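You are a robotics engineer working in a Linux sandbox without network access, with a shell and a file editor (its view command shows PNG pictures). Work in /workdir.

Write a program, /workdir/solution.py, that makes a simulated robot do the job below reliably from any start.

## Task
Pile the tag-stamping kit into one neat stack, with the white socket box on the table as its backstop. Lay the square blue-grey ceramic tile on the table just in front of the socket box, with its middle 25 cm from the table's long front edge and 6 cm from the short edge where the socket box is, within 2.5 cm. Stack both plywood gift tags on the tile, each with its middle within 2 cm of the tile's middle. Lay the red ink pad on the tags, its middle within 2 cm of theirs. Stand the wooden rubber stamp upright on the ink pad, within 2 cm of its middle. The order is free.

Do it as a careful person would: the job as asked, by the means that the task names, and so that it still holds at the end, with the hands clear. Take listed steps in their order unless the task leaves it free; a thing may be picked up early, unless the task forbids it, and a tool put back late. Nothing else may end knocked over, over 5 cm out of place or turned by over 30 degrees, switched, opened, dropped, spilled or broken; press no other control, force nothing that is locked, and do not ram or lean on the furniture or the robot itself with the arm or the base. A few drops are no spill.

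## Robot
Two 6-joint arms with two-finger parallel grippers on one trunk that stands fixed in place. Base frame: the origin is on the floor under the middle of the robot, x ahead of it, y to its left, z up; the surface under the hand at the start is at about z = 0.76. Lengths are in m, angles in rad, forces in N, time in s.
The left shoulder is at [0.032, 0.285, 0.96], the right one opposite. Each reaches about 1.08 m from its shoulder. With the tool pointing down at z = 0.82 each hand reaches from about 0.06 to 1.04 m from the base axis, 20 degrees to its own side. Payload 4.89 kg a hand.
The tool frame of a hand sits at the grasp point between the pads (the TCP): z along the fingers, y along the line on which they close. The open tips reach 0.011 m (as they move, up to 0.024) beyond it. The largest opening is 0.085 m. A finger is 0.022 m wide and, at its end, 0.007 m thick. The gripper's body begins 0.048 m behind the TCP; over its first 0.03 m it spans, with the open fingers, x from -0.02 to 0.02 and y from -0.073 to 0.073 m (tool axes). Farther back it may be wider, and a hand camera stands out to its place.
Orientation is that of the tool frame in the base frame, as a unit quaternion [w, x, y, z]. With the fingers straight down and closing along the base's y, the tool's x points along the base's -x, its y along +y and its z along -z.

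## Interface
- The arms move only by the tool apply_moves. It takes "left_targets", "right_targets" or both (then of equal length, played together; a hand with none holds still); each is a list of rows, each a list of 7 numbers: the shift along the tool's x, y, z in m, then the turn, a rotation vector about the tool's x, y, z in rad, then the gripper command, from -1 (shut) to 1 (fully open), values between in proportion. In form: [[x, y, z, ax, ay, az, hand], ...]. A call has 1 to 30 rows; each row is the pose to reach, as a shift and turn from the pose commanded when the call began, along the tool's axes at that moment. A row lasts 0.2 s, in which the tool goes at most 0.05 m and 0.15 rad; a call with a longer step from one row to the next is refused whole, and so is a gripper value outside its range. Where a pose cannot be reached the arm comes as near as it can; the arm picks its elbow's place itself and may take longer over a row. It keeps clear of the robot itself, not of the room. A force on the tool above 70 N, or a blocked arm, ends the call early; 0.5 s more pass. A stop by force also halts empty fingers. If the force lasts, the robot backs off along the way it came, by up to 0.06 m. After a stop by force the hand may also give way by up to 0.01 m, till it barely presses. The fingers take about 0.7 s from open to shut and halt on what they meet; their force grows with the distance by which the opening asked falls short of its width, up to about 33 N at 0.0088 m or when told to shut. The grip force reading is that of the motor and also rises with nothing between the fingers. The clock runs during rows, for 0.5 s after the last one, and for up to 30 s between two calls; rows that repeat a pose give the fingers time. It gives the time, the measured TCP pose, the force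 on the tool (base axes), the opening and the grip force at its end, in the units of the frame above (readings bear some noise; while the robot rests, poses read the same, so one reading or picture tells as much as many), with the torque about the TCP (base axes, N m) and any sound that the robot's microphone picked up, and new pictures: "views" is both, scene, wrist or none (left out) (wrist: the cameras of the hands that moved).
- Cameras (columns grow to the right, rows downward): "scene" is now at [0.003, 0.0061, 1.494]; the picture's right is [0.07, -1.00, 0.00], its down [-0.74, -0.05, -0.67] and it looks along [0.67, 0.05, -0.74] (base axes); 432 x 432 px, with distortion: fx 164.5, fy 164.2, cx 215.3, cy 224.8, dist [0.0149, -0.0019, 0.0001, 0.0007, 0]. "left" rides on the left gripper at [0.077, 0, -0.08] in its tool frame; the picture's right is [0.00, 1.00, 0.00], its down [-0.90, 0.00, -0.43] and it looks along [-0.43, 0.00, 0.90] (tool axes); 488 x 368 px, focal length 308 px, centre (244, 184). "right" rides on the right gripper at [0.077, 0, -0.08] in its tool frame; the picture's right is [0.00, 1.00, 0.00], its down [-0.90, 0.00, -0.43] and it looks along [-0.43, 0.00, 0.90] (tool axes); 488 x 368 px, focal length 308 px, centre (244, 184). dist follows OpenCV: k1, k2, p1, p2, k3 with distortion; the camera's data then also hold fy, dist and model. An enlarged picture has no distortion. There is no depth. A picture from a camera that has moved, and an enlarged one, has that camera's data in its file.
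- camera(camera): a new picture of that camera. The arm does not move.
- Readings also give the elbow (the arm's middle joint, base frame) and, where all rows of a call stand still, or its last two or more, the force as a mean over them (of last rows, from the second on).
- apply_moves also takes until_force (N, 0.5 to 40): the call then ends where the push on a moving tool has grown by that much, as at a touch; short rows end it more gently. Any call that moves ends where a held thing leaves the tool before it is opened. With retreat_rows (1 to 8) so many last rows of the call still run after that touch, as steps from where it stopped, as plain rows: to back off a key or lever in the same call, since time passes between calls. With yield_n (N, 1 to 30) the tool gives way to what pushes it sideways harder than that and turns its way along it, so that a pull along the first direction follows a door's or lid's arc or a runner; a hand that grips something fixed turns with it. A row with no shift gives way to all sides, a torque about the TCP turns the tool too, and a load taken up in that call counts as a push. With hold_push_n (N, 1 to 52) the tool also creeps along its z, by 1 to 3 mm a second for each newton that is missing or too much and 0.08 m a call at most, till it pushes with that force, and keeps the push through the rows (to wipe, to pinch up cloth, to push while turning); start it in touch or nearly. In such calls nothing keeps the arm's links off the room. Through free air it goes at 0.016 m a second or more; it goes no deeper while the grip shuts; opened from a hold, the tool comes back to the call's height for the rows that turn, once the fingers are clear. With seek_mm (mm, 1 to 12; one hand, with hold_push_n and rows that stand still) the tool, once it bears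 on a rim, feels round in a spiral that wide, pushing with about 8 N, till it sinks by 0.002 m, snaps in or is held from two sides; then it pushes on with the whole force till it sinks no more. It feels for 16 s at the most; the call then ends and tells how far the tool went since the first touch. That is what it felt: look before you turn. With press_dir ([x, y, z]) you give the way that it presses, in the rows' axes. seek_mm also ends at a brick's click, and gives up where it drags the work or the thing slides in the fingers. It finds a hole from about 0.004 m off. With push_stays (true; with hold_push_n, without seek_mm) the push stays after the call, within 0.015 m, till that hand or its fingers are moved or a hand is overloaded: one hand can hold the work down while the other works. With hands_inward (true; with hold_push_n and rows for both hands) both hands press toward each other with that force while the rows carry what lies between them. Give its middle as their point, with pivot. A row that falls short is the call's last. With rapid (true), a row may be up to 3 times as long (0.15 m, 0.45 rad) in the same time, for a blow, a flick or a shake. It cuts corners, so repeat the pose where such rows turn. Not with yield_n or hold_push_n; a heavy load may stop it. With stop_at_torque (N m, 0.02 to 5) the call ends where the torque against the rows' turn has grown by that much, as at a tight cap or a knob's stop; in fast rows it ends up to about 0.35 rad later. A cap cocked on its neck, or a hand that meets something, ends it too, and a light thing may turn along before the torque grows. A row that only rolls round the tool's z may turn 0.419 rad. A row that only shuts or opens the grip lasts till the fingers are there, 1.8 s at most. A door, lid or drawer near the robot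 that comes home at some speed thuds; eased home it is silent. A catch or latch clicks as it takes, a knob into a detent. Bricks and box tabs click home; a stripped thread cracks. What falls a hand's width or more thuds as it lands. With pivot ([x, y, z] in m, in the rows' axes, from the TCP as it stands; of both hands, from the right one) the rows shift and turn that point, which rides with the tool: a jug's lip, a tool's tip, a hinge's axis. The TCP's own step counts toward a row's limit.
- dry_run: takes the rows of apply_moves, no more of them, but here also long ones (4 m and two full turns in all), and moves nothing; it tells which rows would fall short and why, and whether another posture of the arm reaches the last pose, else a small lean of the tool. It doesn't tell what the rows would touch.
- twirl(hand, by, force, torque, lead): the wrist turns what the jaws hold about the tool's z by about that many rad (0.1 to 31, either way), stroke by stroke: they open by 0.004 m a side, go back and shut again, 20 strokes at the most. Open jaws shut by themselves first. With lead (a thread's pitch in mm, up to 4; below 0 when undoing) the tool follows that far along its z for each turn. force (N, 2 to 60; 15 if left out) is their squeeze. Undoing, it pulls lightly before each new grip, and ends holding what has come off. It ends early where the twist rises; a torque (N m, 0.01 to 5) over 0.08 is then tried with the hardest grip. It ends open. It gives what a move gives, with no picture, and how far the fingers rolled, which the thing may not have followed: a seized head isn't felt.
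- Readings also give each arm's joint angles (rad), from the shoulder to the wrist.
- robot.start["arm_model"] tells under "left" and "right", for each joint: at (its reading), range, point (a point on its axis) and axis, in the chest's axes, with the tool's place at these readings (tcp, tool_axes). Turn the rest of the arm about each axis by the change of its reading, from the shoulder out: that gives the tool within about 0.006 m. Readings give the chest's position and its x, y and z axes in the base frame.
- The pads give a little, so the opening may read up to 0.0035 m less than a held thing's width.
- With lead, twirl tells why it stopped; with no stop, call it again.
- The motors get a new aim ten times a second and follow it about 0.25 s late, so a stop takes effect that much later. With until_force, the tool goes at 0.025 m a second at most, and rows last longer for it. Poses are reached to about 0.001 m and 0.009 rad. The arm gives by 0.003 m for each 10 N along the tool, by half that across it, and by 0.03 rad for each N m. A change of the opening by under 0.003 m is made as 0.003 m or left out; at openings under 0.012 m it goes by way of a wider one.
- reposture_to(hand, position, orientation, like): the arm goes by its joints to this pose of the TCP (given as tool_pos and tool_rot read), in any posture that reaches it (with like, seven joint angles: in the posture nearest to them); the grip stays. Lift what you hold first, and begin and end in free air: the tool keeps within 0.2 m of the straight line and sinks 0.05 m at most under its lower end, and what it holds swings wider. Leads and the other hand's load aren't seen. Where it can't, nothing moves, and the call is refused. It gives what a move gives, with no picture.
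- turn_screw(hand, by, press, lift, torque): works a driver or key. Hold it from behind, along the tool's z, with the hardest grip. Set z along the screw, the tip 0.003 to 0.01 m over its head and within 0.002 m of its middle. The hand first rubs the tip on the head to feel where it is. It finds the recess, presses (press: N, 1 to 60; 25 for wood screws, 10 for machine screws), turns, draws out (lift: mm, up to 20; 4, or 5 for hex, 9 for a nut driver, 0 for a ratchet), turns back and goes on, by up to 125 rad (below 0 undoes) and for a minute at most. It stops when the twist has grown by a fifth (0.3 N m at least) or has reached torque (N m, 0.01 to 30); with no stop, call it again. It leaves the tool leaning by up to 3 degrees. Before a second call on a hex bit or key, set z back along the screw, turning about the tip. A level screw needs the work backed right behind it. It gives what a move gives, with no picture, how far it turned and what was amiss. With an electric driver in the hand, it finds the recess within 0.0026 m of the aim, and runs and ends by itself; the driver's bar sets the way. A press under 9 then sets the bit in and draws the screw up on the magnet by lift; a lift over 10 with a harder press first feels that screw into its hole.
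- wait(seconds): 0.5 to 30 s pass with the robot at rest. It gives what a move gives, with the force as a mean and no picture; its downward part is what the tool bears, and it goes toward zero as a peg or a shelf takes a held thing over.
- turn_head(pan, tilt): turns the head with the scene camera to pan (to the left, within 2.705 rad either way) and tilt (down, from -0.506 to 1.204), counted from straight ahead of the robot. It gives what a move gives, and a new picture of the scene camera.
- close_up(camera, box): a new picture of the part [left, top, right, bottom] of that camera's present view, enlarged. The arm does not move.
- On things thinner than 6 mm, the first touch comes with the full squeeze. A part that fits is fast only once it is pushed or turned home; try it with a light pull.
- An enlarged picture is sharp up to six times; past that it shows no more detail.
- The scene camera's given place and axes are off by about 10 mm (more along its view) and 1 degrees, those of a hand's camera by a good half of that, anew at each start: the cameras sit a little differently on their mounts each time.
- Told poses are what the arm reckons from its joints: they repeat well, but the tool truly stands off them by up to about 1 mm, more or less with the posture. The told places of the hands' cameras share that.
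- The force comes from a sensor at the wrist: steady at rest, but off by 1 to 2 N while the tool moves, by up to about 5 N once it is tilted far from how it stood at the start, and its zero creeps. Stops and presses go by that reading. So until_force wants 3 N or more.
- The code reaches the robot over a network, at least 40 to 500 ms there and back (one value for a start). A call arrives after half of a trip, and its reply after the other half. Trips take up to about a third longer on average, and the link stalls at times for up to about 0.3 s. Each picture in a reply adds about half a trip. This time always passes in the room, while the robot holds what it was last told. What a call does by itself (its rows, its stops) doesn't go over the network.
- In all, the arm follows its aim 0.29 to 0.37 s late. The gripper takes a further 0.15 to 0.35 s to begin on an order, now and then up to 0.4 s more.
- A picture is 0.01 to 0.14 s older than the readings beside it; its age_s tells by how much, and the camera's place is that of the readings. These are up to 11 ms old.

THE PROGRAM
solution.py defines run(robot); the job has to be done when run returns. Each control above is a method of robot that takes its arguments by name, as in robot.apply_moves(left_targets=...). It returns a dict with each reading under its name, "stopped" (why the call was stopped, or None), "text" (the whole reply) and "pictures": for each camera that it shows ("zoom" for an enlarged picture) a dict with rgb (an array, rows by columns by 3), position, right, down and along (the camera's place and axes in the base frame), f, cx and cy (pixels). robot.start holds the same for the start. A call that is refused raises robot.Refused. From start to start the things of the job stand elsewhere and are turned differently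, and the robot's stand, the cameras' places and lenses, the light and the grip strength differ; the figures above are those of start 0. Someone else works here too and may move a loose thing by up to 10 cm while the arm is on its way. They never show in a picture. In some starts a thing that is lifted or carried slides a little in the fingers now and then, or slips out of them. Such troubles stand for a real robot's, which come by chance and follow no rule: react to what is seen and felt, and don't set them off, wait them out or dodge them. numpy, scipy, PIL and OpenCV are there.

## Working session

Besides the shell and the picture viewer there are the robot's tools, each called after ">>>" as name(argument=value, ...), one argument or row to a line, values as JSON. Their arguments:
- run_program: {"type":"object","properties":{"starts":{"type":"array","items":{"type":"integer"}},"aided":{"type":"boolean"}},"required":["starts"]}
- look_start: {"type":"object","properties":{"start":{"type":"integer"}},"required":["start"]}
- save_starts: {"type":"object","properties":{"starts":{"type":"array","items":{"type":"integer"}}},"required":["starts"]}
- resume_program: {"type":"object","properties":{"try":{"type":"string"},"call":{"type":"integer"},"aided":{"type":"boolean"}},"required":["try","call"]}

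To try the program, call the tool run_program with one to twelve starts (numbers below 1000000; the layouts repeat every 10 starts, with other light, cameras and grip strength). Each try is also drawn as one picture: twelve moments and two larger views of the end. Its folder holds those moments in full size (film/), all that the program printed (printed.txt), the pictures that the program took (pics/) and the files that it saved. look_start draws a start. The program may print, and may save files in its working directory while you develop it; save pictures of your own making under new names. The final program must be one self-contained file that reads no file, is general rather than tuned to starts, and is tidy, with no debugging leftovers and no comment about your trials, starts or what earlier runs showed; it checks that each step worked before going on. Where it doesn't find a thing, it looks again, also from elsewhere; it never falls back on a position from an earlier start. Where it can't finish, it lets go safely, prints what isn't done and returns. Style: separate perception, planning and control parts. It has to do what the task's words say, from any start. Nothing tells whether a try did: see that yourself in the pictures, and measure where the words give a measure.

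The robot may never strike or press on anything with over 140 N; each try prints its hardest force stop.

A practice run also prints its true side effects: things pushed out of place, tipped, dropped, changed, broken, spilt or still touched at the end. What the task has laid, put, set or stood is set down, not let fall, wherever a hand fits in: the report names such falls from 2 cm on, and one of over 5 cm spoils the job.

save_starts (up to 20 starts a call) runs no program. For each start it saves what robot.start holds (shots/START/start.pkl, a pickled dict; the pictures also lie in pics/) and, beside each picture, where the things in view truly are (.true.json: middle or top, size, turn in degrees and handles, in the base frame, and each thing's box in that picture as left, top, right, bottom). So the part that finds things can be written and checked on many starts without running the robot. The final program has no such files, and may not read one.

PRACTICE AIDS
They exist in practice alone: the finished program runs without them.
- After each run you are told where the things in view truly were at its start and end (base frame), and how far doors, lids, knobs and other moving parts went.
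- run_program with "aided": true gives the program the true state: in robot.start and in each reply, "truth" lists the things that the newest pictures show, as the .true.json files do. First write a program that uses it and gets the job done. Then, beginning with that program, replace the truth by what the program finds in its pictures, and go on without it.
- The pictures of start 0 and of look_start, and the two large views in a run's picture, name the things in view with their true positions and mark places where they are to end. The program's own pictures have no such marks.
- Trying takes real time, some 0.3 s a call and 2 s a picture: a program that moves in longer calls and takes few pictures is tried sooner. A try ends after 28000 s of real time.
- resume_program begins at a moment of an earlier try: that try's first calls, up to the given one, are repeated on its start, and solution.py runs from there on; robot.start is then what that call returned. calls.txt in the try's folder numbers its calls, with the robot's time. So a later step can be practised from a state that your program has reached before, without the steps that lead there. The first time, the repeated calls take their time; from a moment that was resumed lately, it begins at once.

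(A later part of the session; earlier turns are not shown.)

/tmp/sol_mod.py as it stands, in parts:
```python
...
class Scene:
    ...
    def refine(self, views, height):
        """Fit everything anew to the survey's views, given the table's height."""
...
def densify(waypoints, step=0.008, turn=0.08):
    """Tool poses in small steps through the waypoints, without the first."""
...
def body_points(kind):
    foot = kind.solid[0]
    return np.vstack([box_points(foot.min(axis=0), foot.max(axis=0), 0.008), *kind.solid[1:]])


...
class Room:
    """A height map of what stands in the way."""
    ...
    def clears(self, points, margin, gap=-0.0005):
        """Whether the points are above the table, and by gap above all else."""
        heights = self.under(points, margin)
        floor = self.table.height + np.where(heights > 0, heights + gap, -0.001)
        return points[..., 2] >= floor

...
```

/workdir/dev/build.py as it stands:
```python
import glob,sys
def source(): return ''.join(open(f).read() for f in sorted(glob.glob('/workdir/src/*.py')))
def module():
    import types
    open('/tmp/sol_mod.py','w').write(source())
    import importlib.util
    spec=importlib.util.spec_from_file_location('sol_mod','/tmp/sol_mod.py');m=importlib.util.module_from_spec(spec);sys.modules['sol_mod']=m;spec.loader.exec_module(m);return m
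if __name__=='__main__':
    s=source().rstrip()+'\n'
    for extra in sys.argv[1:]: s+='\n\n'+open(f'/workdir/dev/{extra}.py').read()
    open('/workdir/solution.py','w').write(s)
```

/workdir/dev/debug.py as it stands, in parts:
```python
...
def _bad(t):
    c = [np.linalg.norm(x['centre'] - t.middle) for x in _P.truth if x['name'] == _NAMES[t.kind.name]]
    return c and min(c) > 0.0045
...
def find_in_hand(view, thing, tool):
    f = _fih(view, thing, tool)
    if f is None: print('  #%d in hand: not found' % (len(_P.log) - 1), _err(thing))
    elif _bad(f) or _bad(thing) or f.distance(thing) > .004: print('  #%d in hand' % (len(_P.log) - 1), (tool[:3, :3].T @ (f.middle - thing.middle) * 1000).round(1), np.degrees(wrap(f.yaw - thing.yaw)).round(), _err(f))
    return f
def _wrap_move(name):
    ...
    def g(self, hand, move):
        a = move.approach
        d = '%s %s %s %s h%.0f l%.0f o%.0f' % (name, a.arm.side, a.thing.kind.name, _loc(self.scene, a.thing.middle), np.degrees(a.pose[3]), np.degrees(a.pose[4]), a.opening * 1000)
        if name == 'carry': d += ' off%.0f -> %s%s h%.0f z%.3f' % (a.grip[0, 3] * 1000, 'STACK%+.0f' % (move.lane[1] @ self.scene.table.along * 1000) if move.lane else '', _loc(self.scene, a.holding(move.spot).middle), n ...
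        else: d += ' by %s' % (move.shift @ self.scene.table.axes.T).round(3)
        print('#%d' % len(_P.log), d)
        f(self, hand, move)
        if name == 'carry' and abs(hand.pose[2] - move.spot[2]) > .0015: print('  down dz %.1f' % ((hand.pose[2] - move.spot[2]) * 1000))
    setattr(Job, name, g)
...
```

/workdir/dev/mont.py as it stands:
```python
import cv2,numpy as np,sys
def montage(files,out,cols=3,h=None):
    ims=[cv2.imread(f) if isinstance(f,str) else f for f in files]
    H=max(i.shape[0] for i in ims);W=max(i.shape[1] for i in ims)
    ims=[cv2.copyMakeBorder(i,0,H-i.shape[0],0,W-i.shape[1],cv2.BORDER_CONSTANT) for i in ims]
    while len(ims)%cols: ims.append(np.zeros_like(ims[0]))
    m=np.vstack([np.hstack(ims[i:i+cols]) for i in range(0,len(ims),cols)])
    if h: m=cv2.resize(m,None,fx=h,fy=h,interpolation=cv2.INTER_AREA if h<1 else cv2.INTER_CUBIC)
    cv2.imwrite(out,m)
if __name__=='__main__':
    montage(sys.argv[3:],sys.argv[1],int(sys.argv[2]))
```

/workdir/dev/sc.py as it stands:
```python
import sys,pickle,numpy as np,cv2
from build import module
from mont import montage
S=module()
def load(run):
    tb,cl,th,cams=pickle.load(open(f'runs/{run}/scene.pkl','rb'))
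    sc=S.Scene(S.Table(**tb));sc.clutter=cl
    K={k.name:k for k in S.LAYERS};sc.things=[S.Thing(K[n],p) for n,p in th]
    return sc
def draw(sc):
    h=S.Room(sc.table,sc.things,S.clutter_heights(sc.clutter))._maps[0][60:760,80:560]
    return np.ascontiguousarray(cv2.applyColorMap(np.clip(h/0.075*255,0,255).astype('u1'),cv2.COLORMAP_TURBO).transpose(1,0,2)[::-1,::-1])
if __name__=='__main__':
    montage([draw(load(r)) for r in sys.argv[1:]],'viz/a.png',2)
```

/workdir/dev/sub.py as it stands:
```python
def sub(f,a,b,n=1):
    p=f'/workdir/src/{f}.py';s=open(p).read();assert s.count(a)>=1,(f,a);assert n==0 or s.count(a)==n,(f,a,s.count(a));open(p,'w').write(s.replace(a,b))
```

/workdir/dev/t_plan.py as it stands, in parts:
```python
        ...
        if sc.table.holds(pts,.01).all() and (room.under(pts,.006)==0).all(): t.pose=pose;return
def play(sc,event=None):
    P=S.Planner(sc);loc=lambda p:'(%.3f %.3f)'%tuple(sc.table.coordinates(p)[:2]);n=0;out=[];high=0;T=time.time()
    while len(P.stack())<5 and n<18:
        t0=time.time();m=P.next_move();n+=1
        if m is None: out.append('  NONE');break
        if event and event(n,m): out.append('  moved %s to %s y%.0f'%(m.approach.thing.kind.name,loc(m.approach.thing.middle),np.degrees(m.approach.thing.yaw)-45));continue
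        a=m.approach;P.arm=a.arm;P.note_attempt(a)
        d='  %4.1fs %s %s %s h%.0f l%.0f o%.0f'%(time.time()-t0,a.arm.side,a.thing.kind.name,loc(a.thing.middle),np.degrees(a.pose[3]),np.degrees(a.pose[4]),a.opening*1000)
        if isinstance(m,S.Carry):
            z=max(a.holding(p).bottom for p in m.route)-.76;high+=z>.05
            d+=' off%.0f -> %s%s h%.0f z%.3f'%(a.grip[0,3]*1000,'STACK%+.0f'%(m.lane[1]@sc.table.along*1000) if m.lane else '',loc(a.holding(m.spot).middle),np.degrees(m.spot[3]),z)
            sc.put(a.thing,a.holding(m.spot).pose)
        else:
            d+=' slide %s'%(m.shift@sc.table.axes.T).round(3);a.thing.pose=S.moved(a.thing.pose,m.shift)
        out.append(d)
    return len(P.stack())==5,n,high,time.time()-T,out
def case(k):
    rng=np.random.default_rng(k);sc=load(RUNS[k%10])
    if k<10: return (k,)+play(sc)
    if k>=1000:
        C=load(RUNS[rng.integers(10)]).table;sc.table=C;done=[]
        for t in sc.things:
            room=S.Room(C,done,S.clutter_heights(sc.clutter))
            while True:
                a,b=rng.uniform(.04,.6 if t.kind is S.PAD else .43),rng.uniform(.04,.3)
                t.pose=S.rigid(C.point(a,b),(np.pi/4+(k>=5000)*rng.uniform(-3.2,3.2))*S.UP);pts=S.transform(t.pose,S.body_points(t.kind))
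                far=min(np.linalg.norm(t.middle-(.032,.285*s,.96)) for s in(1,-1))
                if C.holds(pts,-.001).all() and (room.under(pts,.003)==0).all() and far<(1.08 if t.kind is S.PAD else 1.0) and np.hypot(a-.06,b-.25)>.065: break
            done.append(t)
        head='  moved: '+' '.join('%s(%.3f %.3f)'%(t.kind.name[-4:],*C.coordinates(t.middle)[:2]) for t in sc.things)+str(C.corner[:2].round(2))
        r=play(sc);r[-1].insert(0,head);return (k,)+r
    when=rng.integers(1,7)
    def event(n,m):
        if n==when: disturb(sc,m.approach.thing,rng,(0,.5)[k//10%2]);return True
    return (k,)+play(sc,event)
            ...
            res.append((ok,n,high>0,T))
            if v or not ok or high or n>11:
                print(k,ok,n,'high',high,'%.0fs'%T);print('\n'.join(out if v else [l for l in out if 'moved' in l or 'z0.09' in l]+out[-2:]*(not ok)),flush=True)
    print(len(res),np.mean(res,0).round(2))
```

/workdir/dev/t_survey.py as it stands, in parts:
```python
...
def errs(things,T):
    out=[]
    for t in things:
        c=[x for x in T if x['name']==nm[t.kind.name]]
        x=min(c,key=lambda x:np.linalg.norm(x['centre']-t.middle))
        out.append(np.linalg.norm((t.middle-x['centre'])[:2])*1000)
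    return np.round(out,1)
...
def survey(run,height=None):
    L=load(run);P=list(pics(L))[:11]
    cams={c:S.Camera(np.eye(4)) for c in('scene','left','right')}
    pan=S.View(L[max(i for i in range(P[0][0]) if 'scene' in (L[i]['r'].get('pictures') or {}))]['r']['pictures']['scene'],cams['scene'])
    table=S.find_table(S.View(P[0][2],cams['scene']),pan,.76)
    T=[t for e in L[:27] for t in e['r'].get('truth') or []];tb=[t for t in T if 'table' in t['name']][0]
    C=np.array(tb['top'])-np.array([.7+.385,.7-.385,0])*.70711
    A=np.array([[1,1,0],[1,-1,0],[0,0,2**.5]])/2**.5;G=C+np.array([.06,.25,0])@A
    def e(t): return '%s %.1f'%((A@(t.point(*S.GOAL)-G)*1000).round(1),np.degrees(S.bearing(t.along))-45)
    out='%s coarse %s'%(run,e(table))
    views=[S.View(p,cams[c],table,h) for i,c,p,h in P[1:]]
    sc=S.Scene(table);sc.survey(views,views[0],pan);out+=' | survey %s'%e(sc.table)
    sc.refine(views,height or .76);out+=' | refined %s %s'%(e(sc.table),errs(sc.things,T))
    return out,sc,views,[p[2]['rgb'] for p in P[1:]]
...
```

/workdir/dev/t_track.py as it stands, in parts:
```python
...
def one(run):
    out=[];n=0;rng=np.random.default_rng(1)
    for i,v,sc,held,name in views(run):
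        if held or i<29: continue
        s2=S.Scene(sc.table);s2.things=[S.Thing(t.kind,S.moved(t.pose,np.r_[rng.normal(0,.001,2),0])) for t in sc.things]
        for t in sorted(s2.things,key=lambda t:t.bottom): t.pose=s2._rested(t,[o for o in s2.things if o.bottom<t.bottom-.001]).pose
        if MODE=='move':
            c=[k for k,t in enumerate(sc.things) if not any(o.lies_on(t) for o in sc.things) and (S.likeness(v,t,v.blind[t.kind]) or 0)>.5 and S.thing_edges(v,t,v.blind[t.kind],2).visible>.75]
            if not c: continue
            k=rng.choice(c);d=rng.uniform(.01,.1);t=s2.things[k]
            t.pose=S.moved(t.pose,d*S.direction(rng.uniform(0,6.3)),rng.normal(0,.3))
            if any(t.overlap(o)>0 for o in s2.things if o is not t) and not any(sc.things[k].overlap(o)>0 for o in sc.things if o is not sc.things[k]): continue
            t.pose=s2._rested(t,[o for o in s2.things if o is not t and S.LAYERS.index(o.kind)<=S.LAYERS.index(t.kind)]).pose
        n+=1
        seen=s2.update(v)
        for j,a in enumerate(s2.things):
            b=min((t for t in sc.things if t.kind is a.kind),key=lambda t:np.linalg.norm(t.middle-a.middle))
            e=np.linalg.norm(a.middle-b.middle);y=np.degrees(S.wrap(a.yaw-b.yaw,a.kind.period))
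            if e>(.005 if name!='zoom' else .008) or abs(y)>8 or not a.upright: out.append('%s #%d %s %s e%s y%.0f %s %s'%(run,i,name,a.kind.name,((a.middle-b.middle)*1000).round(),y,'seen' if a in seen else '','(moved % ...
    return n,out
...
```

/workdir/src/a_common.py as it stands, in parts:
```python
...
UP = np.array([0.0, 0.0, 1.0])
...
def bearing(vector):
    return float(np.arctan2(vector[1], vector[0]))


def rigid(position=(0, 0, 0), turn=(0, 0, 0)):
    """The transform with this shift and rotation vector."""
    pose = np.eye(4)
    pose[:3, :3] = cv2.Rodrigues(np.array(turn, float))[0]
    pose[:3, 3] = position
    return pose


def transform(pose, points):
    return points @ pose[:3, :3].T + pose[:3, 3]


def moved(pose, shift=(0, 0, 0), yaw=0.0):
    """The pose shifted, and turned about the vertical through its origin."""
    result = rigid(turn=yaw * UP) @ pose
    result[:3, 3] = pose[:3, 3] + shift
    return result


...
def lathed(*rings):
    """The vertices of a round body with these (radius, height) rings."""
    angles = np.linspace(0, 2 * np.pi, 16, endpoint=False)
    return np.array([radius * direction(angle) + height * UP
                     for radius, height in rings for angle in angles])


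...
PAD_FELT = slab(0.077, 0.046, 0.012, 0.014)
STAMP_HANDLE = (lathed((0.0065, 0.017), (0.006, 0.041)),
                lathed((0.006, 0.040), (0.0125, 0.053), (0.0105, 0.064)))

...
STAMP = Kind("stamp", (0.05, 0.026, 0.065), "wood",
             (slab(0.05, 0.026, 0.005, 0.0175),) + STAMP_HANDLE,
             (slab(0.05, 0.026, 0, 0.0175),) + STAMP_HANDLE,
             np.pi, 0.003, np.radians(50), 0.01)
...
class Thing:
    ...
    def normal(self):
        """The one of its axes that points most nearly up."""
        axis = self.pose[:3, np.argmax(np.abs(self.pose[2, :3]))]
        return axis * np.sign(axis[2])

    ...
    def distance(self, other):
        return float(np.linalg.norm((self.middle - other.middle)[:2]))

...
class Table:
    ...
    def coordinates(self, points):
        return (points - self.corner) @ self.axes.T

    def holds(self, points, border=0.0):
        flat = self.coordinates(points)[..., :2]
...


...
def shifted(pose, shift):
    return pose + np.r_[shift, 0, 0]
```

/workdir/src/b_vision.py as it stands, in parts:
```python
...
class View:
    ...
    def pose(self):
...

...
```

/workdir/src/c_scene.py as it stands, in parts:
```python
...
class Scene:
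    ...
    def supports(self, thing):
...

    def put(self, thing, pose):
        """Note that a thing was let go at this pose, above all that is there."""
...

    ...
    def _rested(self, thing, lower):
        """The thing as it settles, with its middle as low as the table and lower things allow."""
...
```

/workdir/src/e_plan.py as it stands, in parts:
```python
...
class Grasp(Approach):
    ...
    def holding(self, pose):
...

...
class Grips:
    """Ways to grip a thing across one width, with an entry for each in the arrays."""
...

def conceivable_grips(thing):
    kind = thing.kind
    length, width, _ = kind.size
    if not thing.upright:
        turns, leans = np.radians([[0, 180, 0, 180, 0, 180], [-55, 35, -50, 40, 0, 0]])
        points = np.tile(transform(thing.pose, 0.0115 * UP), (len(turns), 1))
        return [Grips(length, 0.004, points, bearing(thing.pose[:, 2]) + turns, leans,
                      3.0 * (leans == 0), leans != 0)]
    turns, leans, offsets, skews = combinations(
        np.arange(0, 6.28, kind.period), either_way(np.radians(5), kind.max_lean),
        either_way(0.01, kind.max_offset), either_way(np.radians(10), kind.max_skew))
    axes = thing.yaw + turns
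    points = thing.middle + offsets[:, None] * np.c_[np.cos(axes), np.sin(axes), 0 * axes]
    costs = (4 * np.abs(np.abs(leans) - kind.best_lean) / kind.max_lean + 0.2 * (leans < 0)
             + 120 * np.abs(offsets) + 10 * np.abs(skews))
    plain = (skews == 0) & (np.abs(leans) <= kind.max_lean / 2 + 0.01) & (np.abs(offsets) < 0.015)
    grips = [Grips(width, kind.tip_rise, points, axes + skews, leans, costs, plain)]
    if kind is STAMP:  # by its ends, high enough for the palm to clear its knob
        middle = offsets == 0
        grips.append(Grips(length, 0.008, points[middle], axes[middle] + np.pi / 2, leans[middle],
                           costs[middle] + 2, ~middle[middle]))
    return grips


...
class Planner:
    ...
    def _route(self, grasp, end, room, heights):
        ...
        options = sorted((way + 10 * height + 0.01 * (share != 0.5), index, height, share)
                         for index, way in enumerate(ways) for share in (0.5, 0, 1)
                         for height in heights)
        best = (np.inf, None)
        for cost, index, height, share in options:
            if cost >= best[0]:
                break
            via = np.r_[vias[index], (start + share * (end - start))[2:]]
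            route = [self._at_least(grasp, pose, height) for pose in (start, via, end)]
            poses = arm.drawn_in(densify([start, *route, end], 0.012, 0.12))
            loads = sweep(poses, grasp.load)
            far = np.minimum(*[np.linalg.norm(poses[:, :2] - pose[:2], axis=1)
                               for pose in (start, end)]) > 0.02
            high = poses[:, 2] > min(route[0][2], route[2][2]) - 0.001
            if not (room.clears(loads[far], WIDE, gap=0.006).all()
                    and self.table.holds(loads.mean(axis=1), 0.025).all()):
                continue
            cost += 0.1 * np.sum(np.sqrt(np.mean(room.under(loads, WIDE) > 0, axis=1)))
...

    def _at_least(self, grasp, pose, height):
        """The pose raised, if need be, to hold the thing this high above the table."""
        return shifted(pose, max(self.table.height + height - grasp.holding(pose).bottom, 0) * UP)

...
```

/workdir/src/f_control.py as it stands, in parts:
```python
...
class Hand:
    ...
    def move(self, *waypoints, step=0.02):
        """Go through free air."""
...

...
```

```bash
cd /workdir && sed -i 's/t.overlap(o)>0/t.overlap(o)[0]>0/; s/sc.things\[k\].overlap(o)>0/sc.things[k].overlap(o)[0]>0/' dev/t_track.py && python3 - <<'E'
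s=open('dev/t_survey.py').read()
s=s.replace("    sc.refine(views,height or .76);out+=' | refined %s %s'%(e(sc.table),errs(sc.things,T))","    out+=' %s'%errs(sc.things,T)")
open('dev/t_survey.py','w').write(s)
s=open('dev/debug.py').read()
s=s.replace("elif _bad(f) or _bad(thing) or f.distance(thing) > .004: print('  #%d in hand' % (len(_P.log) - 1),","elif _bad(f) or _bad(thing) or f.distance(thing) > .004 or f.tilt > .04: print('  #%d in hand tilt %.0f' % (len(_P.log) - 1, np.degrees(f.tilt)),")
s=s.replace("d = '%s %s %s %s h%.0f l%.0f o%.0f' % (name, a.arm.side, a.thing.kind.name,","d = '%s %s %s %s h%.0f l%.0f o%.0f' % (name[0], a.arm.side[0].upper(), a.thing.kind.name[-5:] + (' TILT%.0f' % np.degrees(a.thing.tilt) if a.thing.tilt > .02 else ''),")
s=s.replace("abs(hand.pose[2] - move.spot[2]) > .0015","abs(hand.pose[2] - move.spot[2]) > .003")
open('dev/debug.py','w').write(s)
E
export OMP_NUM_THREADS=1; python3 dev/t_survey.py $(ls runs | grep -E '^0(08|09|13)') | cut -d'|' -f2; python3 dev/t_plan.py "range(10)" v
```

```text
 survey [0.6 0.6 1.7] 0.1 [0.9 0.7 2.5 0.6 1.3]
 survey [0.5 0.2 0.8] 0.1 [0.9 0.3 1.  2.5 0.8]
 survey [ 1.8  1.1 -0.2] 0.0 [0.6 0.8 0.5 0.6 2.1]
 survey [1.  0.6 0.2] -0.0 [0.2 0.2 0.3 2.7 0.4]
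 survey [ 1.   2.3 -0. ] 0.0 [1.  1.2 1.1 1.6 0.5]
 survey [ 0.8  0.  -0.4] 0.2 [0.9 0.6 0.8 0.9 1.4]
 survey [ 0.3 -0.1  1.2] 0.2 [1.2 0.9 1.4 2.  0.8]
 survey [1.3 1.5 1. ] -0.1 [1.9 1.5 0.8 1.3 1.7]
 survey [1.  1.5 0.2] 0.2 [0.8 0.4 0.8 1.  0.1]
 survey [1.2 1.6 0.2] -0.0 [1.  1.3 0.5 2.5 0.6]
 survey [-1.   0.5  1.1] 0.3 [1.5 1.9 3.3 1.7 0.9]
 survey [-0.7  0.4  0.3] 0.1 [1.3 2.2 1.9 0.9 1.5]
 survey [2.1 0.6 0.4] 0.1 [1.1 0.2 1.3 2.9 0.7]
 survey [ 0.9 -0.4  0.6] -0.1 [1.1 0.6 0.7 0.3 0.8]
 survey [ 1.8  2.2 -0.1] 0.2 [0.2 1.  1.  0.3 1.2]
 survey [0.4 0.3 0.7] 0.2 [0.9 0.5 1.  1.9 0.9]
 survey [0.6 3.9 1.8] 0.4 [2.1 3.6 3.7 0.7 2.2]
 survey [ 1.1  1.1 -0.6] 0.1 [1.8 1.7 0.5 3.5 1.6]
 survey [ 2.3  1.9 -0.7] -0.1 [1.8 1.7 1.6 2.  1.6]
 survey [1.9 1.5 0.9] 0.0 [1.1 1.5 0.8 1.9 0.6]
0 True 7 high 0 2s
   0.3s right gift tag (0.060 0.157) h45 l10 o68 off0 -> (0.140 0.070) h-45 z0.016
   1.1s right tile (0.241 0.095) h45 l0 o85 off0 -> STACK-0(0.047 0.243) h-45 z0.016
   0.1s right gift tag (0.042 0.064) h45 l-10 o68 off-0 -> STACK+0(0.047 0.243) h135 z0.018
   0.0s right gift tag (0.140 0.070) h-45 l10 o68 off0 -> STACK+0(0.047 0.243) h-45 z0.021
   0.3s left ink pad (0.489 0.240) h35 l30 o85 off4 -> (0.420 0.170) h35 z0.016
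   0.2s left ink pad (0.420 0.170) h45 l0 o78 off0 -> STACK-15(0.047 0.243) h-45 z0.024
   0.0s left stamp (0.186 0.179) h45 l0 o44 off-0 -> STACK+0(0.041 0.241) h-45 z0.039
1 True 6 high 0 3s
   1.3s right tile (0.240 0.083) h45 l0 o85 off-0 -> STACK+0(0.047 0.243) h-45 z0.016
   0.1s right gift tag (0.085 0.117) h45 l10 o68 off0 -> STACK+0(0.047 0.243) h-45 z0.018
   0.1s right gift tag (0.173 0.179) h45 l10 o68 off0 -> STACK+0(0.047 0.243) h-45 z0.021
   1.2s left ink pad (0.486 0.190) h-155 l-45 o85 off-7 -> (0.180 0.190) h-155 z0.042
   0.1s right ink pad (0.180 0.190) h45 l0 o78 off0 -> STACK-10(0.047 0.243) h-45 z0.024
   0.0s left stamp (0.304 0.180) h45 l15 o44 off2 -> STACK+0(0.045 0.241) h-45 z0.039
2 True 5 high 0 1s
   1.0s left tile (0.416 0.121) h-45 l0 o85 off0 -> STACK-0(0.047 0.243) h-45 z0.028
   0.1s left gift tag (0.091 0.057) h45 l10 o68 off0 -> STACK-0(0.047 0.243) h-45 z0.018
   0.1s left gift tag (0.340 0.216) h45 l10 o68 off0 -> STACK-0(0.047 0.243) h-45 z0.021
   0.2s left ink pad (0.554 0.099) h45 l5 o78 off0 -> STACK-16(0.047 0.243) h-45 z0.024
   0.0s left stamp (0.338 0.075) h45 l0 o44 off0 -> STACK-0(0.045 0.241) h-45 z0.039
3 True 6 high 0 2s
   0.6s right gift tag (0.072 0.174) h45 l10 o68 off0 -> (0.220 0.070) h135 z0.028
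   1.2s left tile (0.319 0.099) h-45 l5 o85 off0 -> STACK+0(0.047 0.243) h-45 z0.028
   0.1s left gift tag (0.111 0.045) h45 l10 o68 off0 -> STACK+0(0.047 0.243) h-45 z0.018
   0.1s left gift tag (0.220 0.070) h-45 l10 o68 off0 -> STACK+0(0.047 0.243) h-45 z0.021
   0.1s right ink pad (0.184 0.179) h45 l0 o78 off0 -> STACK-11(0.047 0.243) h-45 z0.024
   0.0s left stamp (0.343 0.166) h44 l5 o44 off0 -> STACK+0(0.041 0.243) h-45 z0.039
4 True 6 high 0 2s
   1.7s left tile (0.424 0.120) h-45 l5 o85 off0 -> STACK-0(0.047 0.243) h-45 z0.016
   0.1s left gift tag (0.158 0.150) h45 l10 o68 off0 -> STACK-0(0.047 0.243) h-45 z0.018
   0.1s right gift tag (0.274 0.276) h45 l10 o68 off0 -> STACK-0(0.047 0.243) h-45 z0.021
   0.2s right ink pad (0.397 0.274) h-135 l-45 o85 off-0 -> (0.240 0.210) h-90 z0.016
   0.1s right ink pad (0.240 0.210) h90 l0 o78 off0 -> STACK-16(0.047 0.243) h-45 z0.024
   0.0s left stamp (0.394 0.044) h45 l5 o44 off0 -> STACK+0(0.041 0.241) h-45 z0.039
5 True 6 high 0 1s
   0.1s right gift tag (0.107 0.140) h45 l10 o68 off0 -> (0.180 0.190) h45 z0.016
   0.3s right tile (0.242 0.082) h45 l0 o85 off0 -> STACK+0(0.047 0.243) h-45 z0.016
   0.1s right gift tag (0.180 0.190) h45 l10 o68 off0 -> STACK+0(0.047 0.243) h-45 z0.018
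   0.1s right gift tag (0.073 0.050) h45 l10 o68 off0 -> STACK+0(0.047 0.243) h-45 z0.021
   0.1s right ink pad (0.359 0.077) h45 l5 o78 off0 -> STACK-16(0.047 0.243) h-45 z0.024
   0.1s right stamp (0.265 0.291) h44 l0 o44 off0 -> STACK+0(0.041 0.243) h-45 z0.039
6 True 8 high 0 1s
   0.5s right gift tag (0.096 0.162) h-15 l0 o40 slide [-0.     0.025  0.   ]
   0.1s right gift tag (0.096 0.187) h45 l10 o68 off0 -> (0.220 0.250) h-0 z0.015
   0.3s right tile (0.241 0.143) h-45 l0 o85 off0 -> STACK+0(0.047 0.243) h-45 z0.015
   0.1s right gift tag (0.085 0.109) h45 l10 o68 off0 -> STACK+0(0.047 0.243) h-45 z0.017
   0.1s right gift tag (0.220 0.250) h-0 l10 o68 off0 -> STACK+0(0.047 0.243) h-45 z0.020
   0.2s left ink pad (0.465 0.207) h25 l35 o85 off5 -> (0.240 0.210) h25 z0.015
   0.1s right ink pad (0.240 0.210) h45 l0 o78 off0 -> STACK-10(0.047 0.243) h-45 z0.023
   0.0s right stamp (0.271 0.053) h45 l0 o44 off0 -> STACK+0(0.045 0.241) h-45 z0.038
7 True 6 high 0 1s
   0.6s left stamp (0.109 0.171) h45 l0 o44 off0 -> (0.340 0.050) h45 z0.016
   0.1s left tile (0.241 0.121) h-45 l5 o85 off0 -> STACK+0(0.047 0.243) h-45 z0.016
   0.1s right gift tag (0.186 0.213) h45 l10 o68 off0 -> STACK+0(0.047 0.243) h-45 z0.018
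   0.0s right gift tag (0.086 0.045) h45 l10 o68 off0 -> STACK+0(0.047 0.243) h-45 z0.021
   0.3s left ink pad (0.523 0.087) h45 l25 o78 off3 -> STACK-11(0.047 0.243) h-45 z0.024
   0.0s left stamp (0.340 0.050) h45 l5 o44 off0 -> STACK+0(0.045 0.241) h-45 z0.039
8 True 6 high 0 2s
   1.6s left stamp (0.075 0.182) h45 l0 o44 off-0 -> (0.480 0.050) h45 z0.028
   0.1s right tile (0.240 0.095) h45 l0 o85 off0 -> STACK-0(0.047 0.243) h-45 z0.016
   0.2s right gift tag (0.217 0.212) h46 l10 o68 off0 -> STACK-0(0.047 0.243) h-45 z0.018
   0.0s right gift tag (0.099 0.071) h45 l10 o68 off0 -> STACK-0(0.047 0.243) h-45 z0.021
   0.1s left ink pad (0.373 0.087) h45 l5 o78 off0 -> STACK-11(0.047 0.243) h-45 z0.024
   0.0s left stamp (0.480 0.050) h45 l5 o44 off0 -> STACK-0(0.041 0.243) h-45 z0.039
9 True 7 high 0 29s
   0.3s right gift tag (0.068 0.176) h45 l10 o68 off0 -> (0.220 0.210) h45 z0.028
   1.2s right tile (0.241 0.083) h45 l0 o85 off0 -> STACK+0(0.047 0.243) h-45 z0.016
   0.1s right gift tag (0.054 0.114) h45 l10 o68 off0 -> STACK-0(0.047 0.243) h-45 z0.018
   0.6s right gift tag (0.220 0.210) h45 l10 o68 off0 -> STACK-0(0.047 0.243) h-45 z0.042
  25.0s left ink pad (0.607 0.161) h25 l40 o85 off-15 -> (0.260 0.150) h-65 z0.016
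   1.4s right ink pad (0.260 0.150) h-45 l0 o78 off0 -> STACK-13(0.047 0.243) h-45 z0.042
   0.0s right stamp (0.159 0.126) h45 l0 o44 off0 -> STACK-0(0.041 0.243) h-45 z0.039
10 [1.   6.3  0.   4.46]
```

```bash
cd /workdir && python3 - <<'E'
s=open('dev/t_plan.py').read()
s=s.replace("def play(sc,event=None):","""def slip(sc,P,m,rng):
    a=m.approach;way=[a.pose,*m.route]+[S.shifted(m.spot,x) for x in m.lane]
    path=S.densify(way);near=S.densify(way[-5:]) if m.lane else path
    path=near if rng.random()<.6 else path
    for _ in range(50):
        pose=S.moved(a.holding(path[rng.integers(len(path))]).pose,np.r_[rng.normal(0,.008,2),0],rng.normal(0,.2))
        if a.thing.kind is S.STAMP and rng.random()<.7:
            pose=S.rigid(pose[:3,3]+np.r_[rng.normal(0,.03,2),0],rng.uniform(0,6.3)*S.UP)@S.rigid((0,.03,0),(np.pi/2,0,0))
        old=a.thing.pose;sc.put(a.thing,pose);t=a.thing;pts=S.transform(t.pose,S.body_points(t.kind))
        if sc.table.holds(t.middle,.012) and S.Room(sc.table,[],P.clutter).clears(pts,0).all() and (t.kind is not S.STAMP or t.normal[2]>.97): return '  moved by slip %s (%.3f %.3f) y%.0f tilt%.0f z%.3f'%(t.kind.name,*sc.table.coordinates(t.middle)[:2],np.degrees(S.bearing(t.pose[:,0 if t.upright else 2]))-45,np.degrees(t.tilt),t.bottom-sc.table.height)
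        t.pose=old
    sc.put(a.thing,a.holding(m.spot).pose);return ''
def play(sc,event=None,rng=None):""")
s=s.replace("n<18:","n<(30 if rng else 18):")
s=s.replace("            sc.put(a.thing,a.holding(m.spot).pose)\n        else:","            if rng and slips<3 and rng.random()<.35: slips+=1;d+='\\n'+slip(sc,P,m,rng)\n            else: sc.put(a.thing,a.holding(m.spot).pose)\n        else:")
s=s.replace("n=0;out=[];","n=0;slips=0;out=[];")
s=s.replace("a.thing.pose=S.moved(a.thing.pose,m.shift)","a.thing.pose=sc._rested(S.replace(a.thing,pose=S.moved(a.thing.pose,m.shift)),sc.supports(a.thing)).pose")
s=s.replace("    if k>=1000:","    if k>=10000: return (k,)+play(sc,rng=rng)\n    if k>=1000:")
s=s.replace("high or n>11","high or n>(16 if k>=10000 else 11)")
s=s.replace("[l for l in out if 'moved' in l or 'z0.09' in l]+out[-2:]*(not ok)","[l for l in '\\n'.join(out).split('\\n') if 'moved' in l or 'z0.09' in l]+out[-2:]*(not ok)")
open('dev/t_plan.py','w').write(s)
E
export OMP_NUM_THREADS=1; timeout 570 python3 dev/t_plan.py "range(10000,10060)"
```

```text
10028 False 9 high 0 37s
  moved by slip stamp (0.464 0.019) y-110 tilt90 z0.000
  moved by slip ink pad (0.311 0.102) y-6 tilt0 z0.000
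  moved by slip ink pad (0.030 0.188) y-103 tilt11 z0.000
   0.1s right ink pad (0.180 0.169) h-58 l0 o78 off0 -> STACK-11(0.047 0.243) h-45 z0.024
  NONE
10033 False 9 high 0 2s
  moved by slip gift tag (0.184 0.106) y-106 tilt0 z0.000
  moved by slip stamp (0.174 0.187) y-121 tilt90 z0.000
  moved by slip stamp (0.050 0.168) y-29 tilt90 z0.000
   0.0s right stamp (0.200 0.170) h14 l0 o44 off0 -> STACK+0(0.041 0.243) h-45 z0.039
  moved by slip stamp (0.050 0.168) y-29 tilt90 z0.000
  NONE
10037 False 9 high 0 52s
  moved by slip tile (0.074 0.149) y-9 tilt0 z0.000
  moved by slip gift tag (0.047 0.146) y94 tilt0 z0.000
  moved by slip stamp (0.028 0.220) y-59 tilt90 z0.027
   0.0s left stamp (0.340 0.050) h45 l5 o44 off0 -> STACK+0(0.045 0.241) h-45 z0.039
  moved by slip stamp (0.028 0.220) y-59 tilt90 z0.027
  NONE
10052 False 8 high 0 2s
  moved by slip ink pad (0.026 0.213) y-66 tilt0 z0.012
  moved by slip ink pad (0.034 0.204) y-94 tilt0 z0.012
  moved by slip stamp (0.067 0.172) y-175 tilt90 z0.000
   0.0s left stamp (0.338 0.075) h45 l0 o44 off0 -> STACK-0(0.045 0.241) h-45 z0.039
  moved by slip stamp (0.067 0.172) y-175 tilt90 z0.000
  NONE
10057 False 3 high 0 1s
  moved by slip stamp (0.277 0.067) y11 tilt93 z0.000
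   0.1s right gift tag (0.186 0.213) h45 l10 o68 off0 -> (0.200 0.250) h0 z0.016
  NONE
60 [0.92 9.03 0.   7.11]
```

```bash
cd /workdir && cat >> dev/sub.py <<'E'
def between(f,a,b,new):
    p=f'/workdir/src/{f}.py';s=open(p).read();i=s.index(a);j=s.index(b,i) if b else len(s);open(p,'w').write(s[:i]+new+s[j:])
E
cat > /tmp/ed.py <<'E'
import sys;sys.path.insert(0,'dev')
from sub import *
between('e_plan','def conceivable_grips','    turns, leans, offsets, skews','''def fallen_grips(stamp):
    """Held by the ends of its block, a fallen stamp can be stood up; by its knob, only moved."""
    grips = []
    for width, height, leans in ((STAMP.size[0], 0.0115, [-55, 35, -50, 40, 0, 0]),
                                 (KNOB_WIDTH, KNOB_HEIGHT, [0, 0, -25, 25])):
        leans = np.radians(leans)
        headings = bearing(stamp.pose[:, 2]) + np.pi * (np.arange(len(leans)) % 2)
        points = np.tile(transform(stamp.pose, height * UP), (len(leans), 1))
        plain = np.abs(leans) > np.radians(30)
        grips.append(Grips(width, 0.004, points, headings, leans, 3.0 * ~plain + 20 * height, plain))
    return grips


def conceivable_grips(thing):
    if not thing.upright:
        return fallen_grips(thing)
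    kind = thing.kind
    length, width, _ = kind.size
''')
sub('a_common','''STAMP_HANDLE = (lathed((0.0065, 0.017), (0.006, 0.041)),
                lathed((0.006, 0.040), (0.0125, 0.053), (0.0105, 0.064)))''','''KNOB_WIDTH, KNOB_HEIGHT = 0.025, 0.053
STAMP_HANDLE = (lathed((0.0065, 0.017), (0.006, 0.041)),
                lathed((0.006, 0.040), (KNOB_WIDTH / 2, KNOB_HEIGHT), (0.0105, 0.064)))''')
sub('e_plan','''            route = [self._at_least(grasp, pose, height) for pose in (start, via, end)]
''','''            route = [self._at_height(grasp, pose, height) for pose in (start, via, end)]
            route[0][2] = max(route[0][2], start[2])
''')
sub('e_plan','''    def _at_least(self, grasp, pose, height):
        """The pose raised, if need be, to hold the thing this high above the table."""
        return shifted(pose, max(self.table.height + height - grasp.holding(pose).bottom, 0) * UP)''','''    def _at_height(self, grasp, pose, height):
        """The pose raised or lowered to hold the thing this high above the table."""
        return shifted(pose, (self.table.height + height - grasp.holding(pose).bottom) * UP)''')
E
python3 /tmp/ed.py; export OMP_NUM_THREADS=1; timeout 570 python3 dev/t_plan.py "range(10000,10090)"
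```

```text
10028 False 9 high 0 54s
  moved by slip stamp (0.464 0.019) y-110 tilt90 z0.000
  moved by slip ink pad (0.311 0.102) y-6 tilt0 z0.000
  moved by slip ink pad (0.030 0.188) y-103 tilt11 z0.000
   0.1s right ink pad (0.180 0.169) h-58 l0 o78 off0 -> STACK-11(0.047 0.243) h-45 z0.024
  NONE
10033 False 9 high 0 3s
  moved by slip gift tag (0.184 0.106) y-106 tilt0 z0.000
  moved by slip stamp (0.166 0.187) y-121 tilt90 z0.000
  moved by slip stamp (0.050 0.168) y-29 tilt90 z0.000
   0.0s right stamp (0.200 0.190) h14 l0 o44 off0 -> STACK+0(0.041 0.243) h-45 z0.039
  moved by slip stamp (0.050 0.168) y-29 tilt90 z0.000
  NONE
10037 False 9 high 0 55s
  moved by slip tile (0.074 0.149) y-9 tilt0 z0.000
  moved by slip gift tag (0.047 0.146) y94 tilt0 z0.000
  moved by slip stamp (0.028 0.220) y-59 tilt90 z0.027
   0.0s left stamp (0.340 0.050) h45 l5 o44 off0 -> STACK+0(0.045 0.241) h-45 z0.039
  moved by slip stamp (0.028 0.220) y-59 tilt90 z0.027
  NONE
10052 False 8 high 0 1s
  moved by slip ink pad (0.026 0.213) y-66 tilt0 z0.012
  moved by slip ink pad (0.034 0.204) y-94 tilt0 z0.012
  moved by slip stamp (0.067 0.172) y-175 tilt90 z0.000
   0.0s left stamp (0.338 0.075) h45 l0 o44 off0 -> STACK-0(0.045 0.241) h-45 z0.039
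  moved by slip stamp (0.067 0.172) y-175 tilt90 z0.000
  NONE
90 [0.96 9.04 0.   7.59]
```

```bash
cd /workdir && ls && ls dev src && wc -l src/*.py && cat src/a_common.py
```

```text
dev
mont.py
pics
runs
shots
solution.py
src
start0
tru.py
viz
dev:
build.py
calls.py
chroma.py
col.py
cord.py
cord2.py
debug.py
e1.py
e2.py
e3.py
e4.py
e5.py
e6.py
exp_base.py
g.py
grips.py
inhand.py
judge.py
layouts.py
lg.py
meas.py
mont.py
pp.py
reach0.py
recarve.py
runs.txt
sc.py
show.py
side.py
sub.py
t5.py
t_plan.py
t_survey.py
t_track.py
truth.py

src:
a_common.py
b_vision.py
c_scene.py
d_room.py
e_plan.py
f_control.py
g_job.py
  262 src/a_common.py
  360 src/b_vision.py
  236 src/c_scene.py
  174 src/d_room.py
  508 src/e_plan.py
  149 src/f_control.py
  234 src/g_job.py
 1923 total
"""Pile the tag-stamping kit into one stack in front of the socket box.

Perception keeps a model of the table, the kit and the clutter.  Planning
picks the next move from that model.  Control carries moves out by touch.
The job looks, plans and acts in turn until the model shows the whole stack.

A thing's pose is a 4 x 4 matrix with its origin in the middle of its foot.
A tool pose is [x, y, z, heading, lean]: the fingers close across the
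heading, and a positive lean tips them forward along it.
"""
import itertools
from dataclasses import dataclass, replace
from functools import lru_cache, partial

import cv2
import numpy as np
from scipy import ndimage
from scipy.optimize import least_squares, linprog
from scipy.spatial.transform import Rotation

# ======================================================================
# Shared geometry: the task, the kit and the robot
# ======================================================================

GOAL = np.array([0.06, 0.25])  # from the short edge and from the front edge
WORK_AREA = np.array([0.80, 0.50])  # the part of the table that is mapped
NOMINAL_TABLE_HEIGHT = 0.76
UP = np.array([0.0, 0.0, 1.0])


def wrap(angle, period=2 * np.pi):
    return (angle + period / 2) % period - period / 2


def direction(angle):
    return np.array([np.cos(angle), np.sin(angle), 0.0])


def bearing(vector):
    return float(np.arctan2(vector[1], vector[0]))


def rigid(position=(0, 0, 0), turn=(0, 0, 0)):
    """The transform with this shift and rotation vector."""
    pose = np.eye(4)
    pose[:3, :3] = cv2.Rodrigues(np.array(turn, float))[0]
    pose[:3, 3] = position
    return pose


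def transform(pose, points):
    return points @ pose[:3, :3].T + pose[:3, 3]


def moved(pose, shift=(0, 0, 0), yaw=0.0):
    """The pose shifted, and turned about the vertical through its origin."""
    result = rigid(turn=yaw * UP) @ pose
    result[:3, 3] = pose[:3, 3] + shift
    return result


def prism(polygon, bottom, top):
    return np.array([(x, y, z) for z in (bottom, top) for x, y in polygon])


def slab(length, width, bottom, top):
    signs = np.array([(1, 1), (1, -1), (-1, -1), (-1, 1)])
    return prism(signs * (length / 2, width / 2), bottom, top)


def lathed(*rings):
    """The vertices of a round body with these (radius, height) rings."""
    angles = np.linspace(0, 2 * np.pi, 16, endpoint=False)
    return np.array([radius * direction(angle) + height * UP
                     for radius, height in rings for angle in angles])


@dataclass(frozen=True, eq=False)
class Kind:
    name: str
    size: tuple  # length, width, height
    colour: str  # the colour map in which it shows
    shown: tuple  # the convex parts that have this colour
    solid: tuple  # the convex parts that take up room
    period: float  # the turn after which it can be gripped the same way
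    tip_rise: float  # how far above its foot the fingertips hold it
    max_lean: float
    max_offset: float  # of the grip from its middle
    max_skew: float = 0.0  # of the grip from square
    best_lean: float = 0.0


TILE_BODY = slab(0.075, 0.075, 0, 0.006)
TAG_BODY = prism([(0.045, 0.025), (0.045, -0.025), (-0.033, -0.025),
                  (-0.045, -0.013), (-0.045, 0.013), (-0.033, 0.025)], 0, 0.003)
PAD_FELT = slab(0.077, 0.046, 0.012, 0.014)
KNOB_WIDTH, KNOB_HEIGHT = 0.025, 0.053
STAMP_HANDLE = (lathed((0.0065, 0.017), (0.006, 0.041)),
                lathed((0.006, 0.040), (KNOB_WIDTH / 2, KNOB_HEIGHT), (0.0105, 0.064)))

TILE = Kind("tile", (0.075, 0.075, 0.006), "blue", (TILE_BODY,), (TILE_BODY,),
            np.pi / 2, 0.001, np.radians(30), 0.02)
TAG = Kind("gift tag", (0.09, 0.05, 0.003), "wood", (TAG_BODY,), (TAG_BODY,),
           np.pi, 0.0, np.radians(30), 0.02, best_lean=np.radians(10))
PAD = Kind("ink pad", (0.09, 0.06, 0.015), "red", (PAD_FELT,),
           (slab(0.09, 0.06, 0, 0.015),), np.pi, 0.0025, np.radians(50), 0.03, np.radians(20))
STAMP = Kind("stamp", (0.05, 0.026, 0.065), "wood",
             (slab(0.05, 0.026, 0.005, 0.0175),) + STAMP_HANDLE,
             (slab(0.05, 0.026, 0, 0.0175),) + STAMP_HANDLE,
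             np.pi, 0.003, np.radians(50), 0.01)
LAYERS = (TILE, TAG, TAG, PAD, STAMP)


@dataclass(eq=False)
class Thing:
    kind: Kind
    pose: np.ndarray
    lost: bool = False  # its pose is only where it was last known to be

    @property
    def vertices(self):
        return transform(self.pose, np.vstack(self.kind.solid))

    @property
    def middle(self):
        return transform(self.pose, self.kind.size[2] / 2 * UP)

    @property
    def yaw(self):
        return bearing(self.pose[:, 0])

    @property
    def tilt(self):
        return float(np.arccos(np.clip(self.pose[2, 2], -1, 1)))

    @property
    def upright(self):
        return self.tilt < np.pi / 4

    @property
    def normal(self):
        """The one of its axes that points most nearly up."""
        axis = self.pose[:3, np.argmax(np.abs(self.pose[2, :3]))]
        return axis * np.sign(axis[2])

    @property
    def bottom(self):
        return self.vertices[:, 2].min()

    @property
    def top(self):
        return self.vertices[:, 2].max()

    @property
    def footprint(self):
        """Its outline from above, in millimetres."""
        return cv2.convexHull(1000 * self.vertices[:, :2].astype(np.float32))

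    def faces(self, places):
        """The heights of its lower and of its upper face over these places."""
        normal = self.normal
        depths = self.vertices @ normal
        return ([[depths.min()], [depths.max()]] - places @ normal[:2]) / normal[2]

    def distance(self, other):
        return float(np.linalg.norm((self.middle - other.middle)[:2]))

    def overlap(self, other):
        """The share of its footprint that it has in common with another, and that part."""
        area, polygon = cv2.intersectConvexConvex(self.footprint, other.footprint)
        if area <= 0:
            return 0.0, np.zeros((0, 2))
        return area / cv2.contourArea(self.footprint), polygon.reshape(-1, 2) / 1000

    def lies_on(self, other):
        share, places = self.overlap(other)
        return share > 0.02 and np.mean(self.faces(places)[0] - other.faces(places)[0]) > 0.001

    def laid_on(self, slope, height):
        """The thing on a plane of this slope that has this height under its middle."""
        normal = np.r_[-np.array(slope), 1.0] / np.hypot(np.hypot(*slope), 1)
        axis = np.cross(self.normal, normal)
        turn = axis / np.sinc(np.arcsin(np.linalg.norm(axis)) / np.pi)
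        laid = replace(self, pose=rigid(self.middle, turn) @ rigid(-self.middle) @ self.pose)
        rise = height - laid.faces(laid.middle[None, :2])[0, 0]
        return replace(laid, pose=moved(laid.pose, rise * UP))


@dataclass
class Table:
    """The table top, from the corner of the front edge and the short edge."""
    corner: np.ndarray
    along: np.ndarray
    inward: np.ndarray

    @property
    def height(self):
        return self.corner[2]

    @property
    def axes(self):
        return np.array([self.along, self.inward, UP])

    def point(self, along, inward, height=0.0):
        return self.corner + np.array([along, inward, height]) @ self.axes

    def coordinates(self, points):
        return (points - self.corner) @ self.axes.T

    def holds(self, points, border=0.0):
        flat = self.coordinates(points)[..., :2]
        return np.all((flat > border) & (flat < WORK_AREA - border), axis=-1)


MAX_OPENING = 0.085
FINGER_WIDTH = 0.022
CAMERA_IN_TOOL = np.array([0.077, 0.0, -0.08])


def tip_reach(opening):
    """How far the fingertips stand beyond the TCP at this opening."""
    return float(np.interp(opening, [0.025, 0.035, 0.05, 0.06, 0.075, 0.085],
                           [0.024, 0.023, 0.0209, 0.0189, 0.0145, 0.011]))


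def tip_depth(opening, lean):
    """How far the fingertips' lowest edge lies under the TCP."""
    return tip_reach(opening) * np.cos(lean) + FINGER_WIDTH / 2 * np.abs(np.sin(lean))


def hand_boxes(opening):
    """The hand as (low corner, high corner) boxes in the tool frame."""
    half, tip = opening / 2, tip_reach(opening)
    finger = [((-0.011, half, tip - 0.038), (0.011, half + 0.007, tip)),
              ((-0.011, half, tip - 0.045), (0.011, half + 0.014, tip - 0.004)),
              ((-0.02, half, -0.06), (0.02, half + 0.032, tip - 0.04))]
    mirrored = [((x0, -y1, z0), (x1, -y0, z1)) for (x0, y0, z0), (x1, y1, z1) in finger]
    body = [((-0.02, -0.073, -0.1), (0.02, 0.073, -0.048)),
            ((-0.04, -0.04, -0.2), (0.04, 0.04, -0.07)),
            ((-0.058, -0.02, -0.125), (-0.03, 0.02, -0.068)),
            ((0.052, -0.024, -0.128), (0.113, 0.024, -0.066))]
    return finger + mirrored + body


def tool_axes(poses):
    """The rotation matrix of one tool pose, or of each of several."""
    heading, lean = poses[..., 3], poses[..., 4]
    ch, sh, cl, sl = np.cos(heading), np.sin(heading), np.cos(lean), np.sin(lean)
    rows = [[-ch * cl, -sh, ch * sl], [-sh * cl, ch, sh * sl], [-sl, 0 * sl, -cl]]
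    return np.moveaxis(np.array(rows), (0, 1), (-2, -1))


def tool_matrix(pose):
    matrix = rigid(pose[:3])
    matrix[:3, :3] = tool_axes(pose)
    return matrix


def shifted(pose, shift):
    return pose + np.r_[shift, 0, 0]
```

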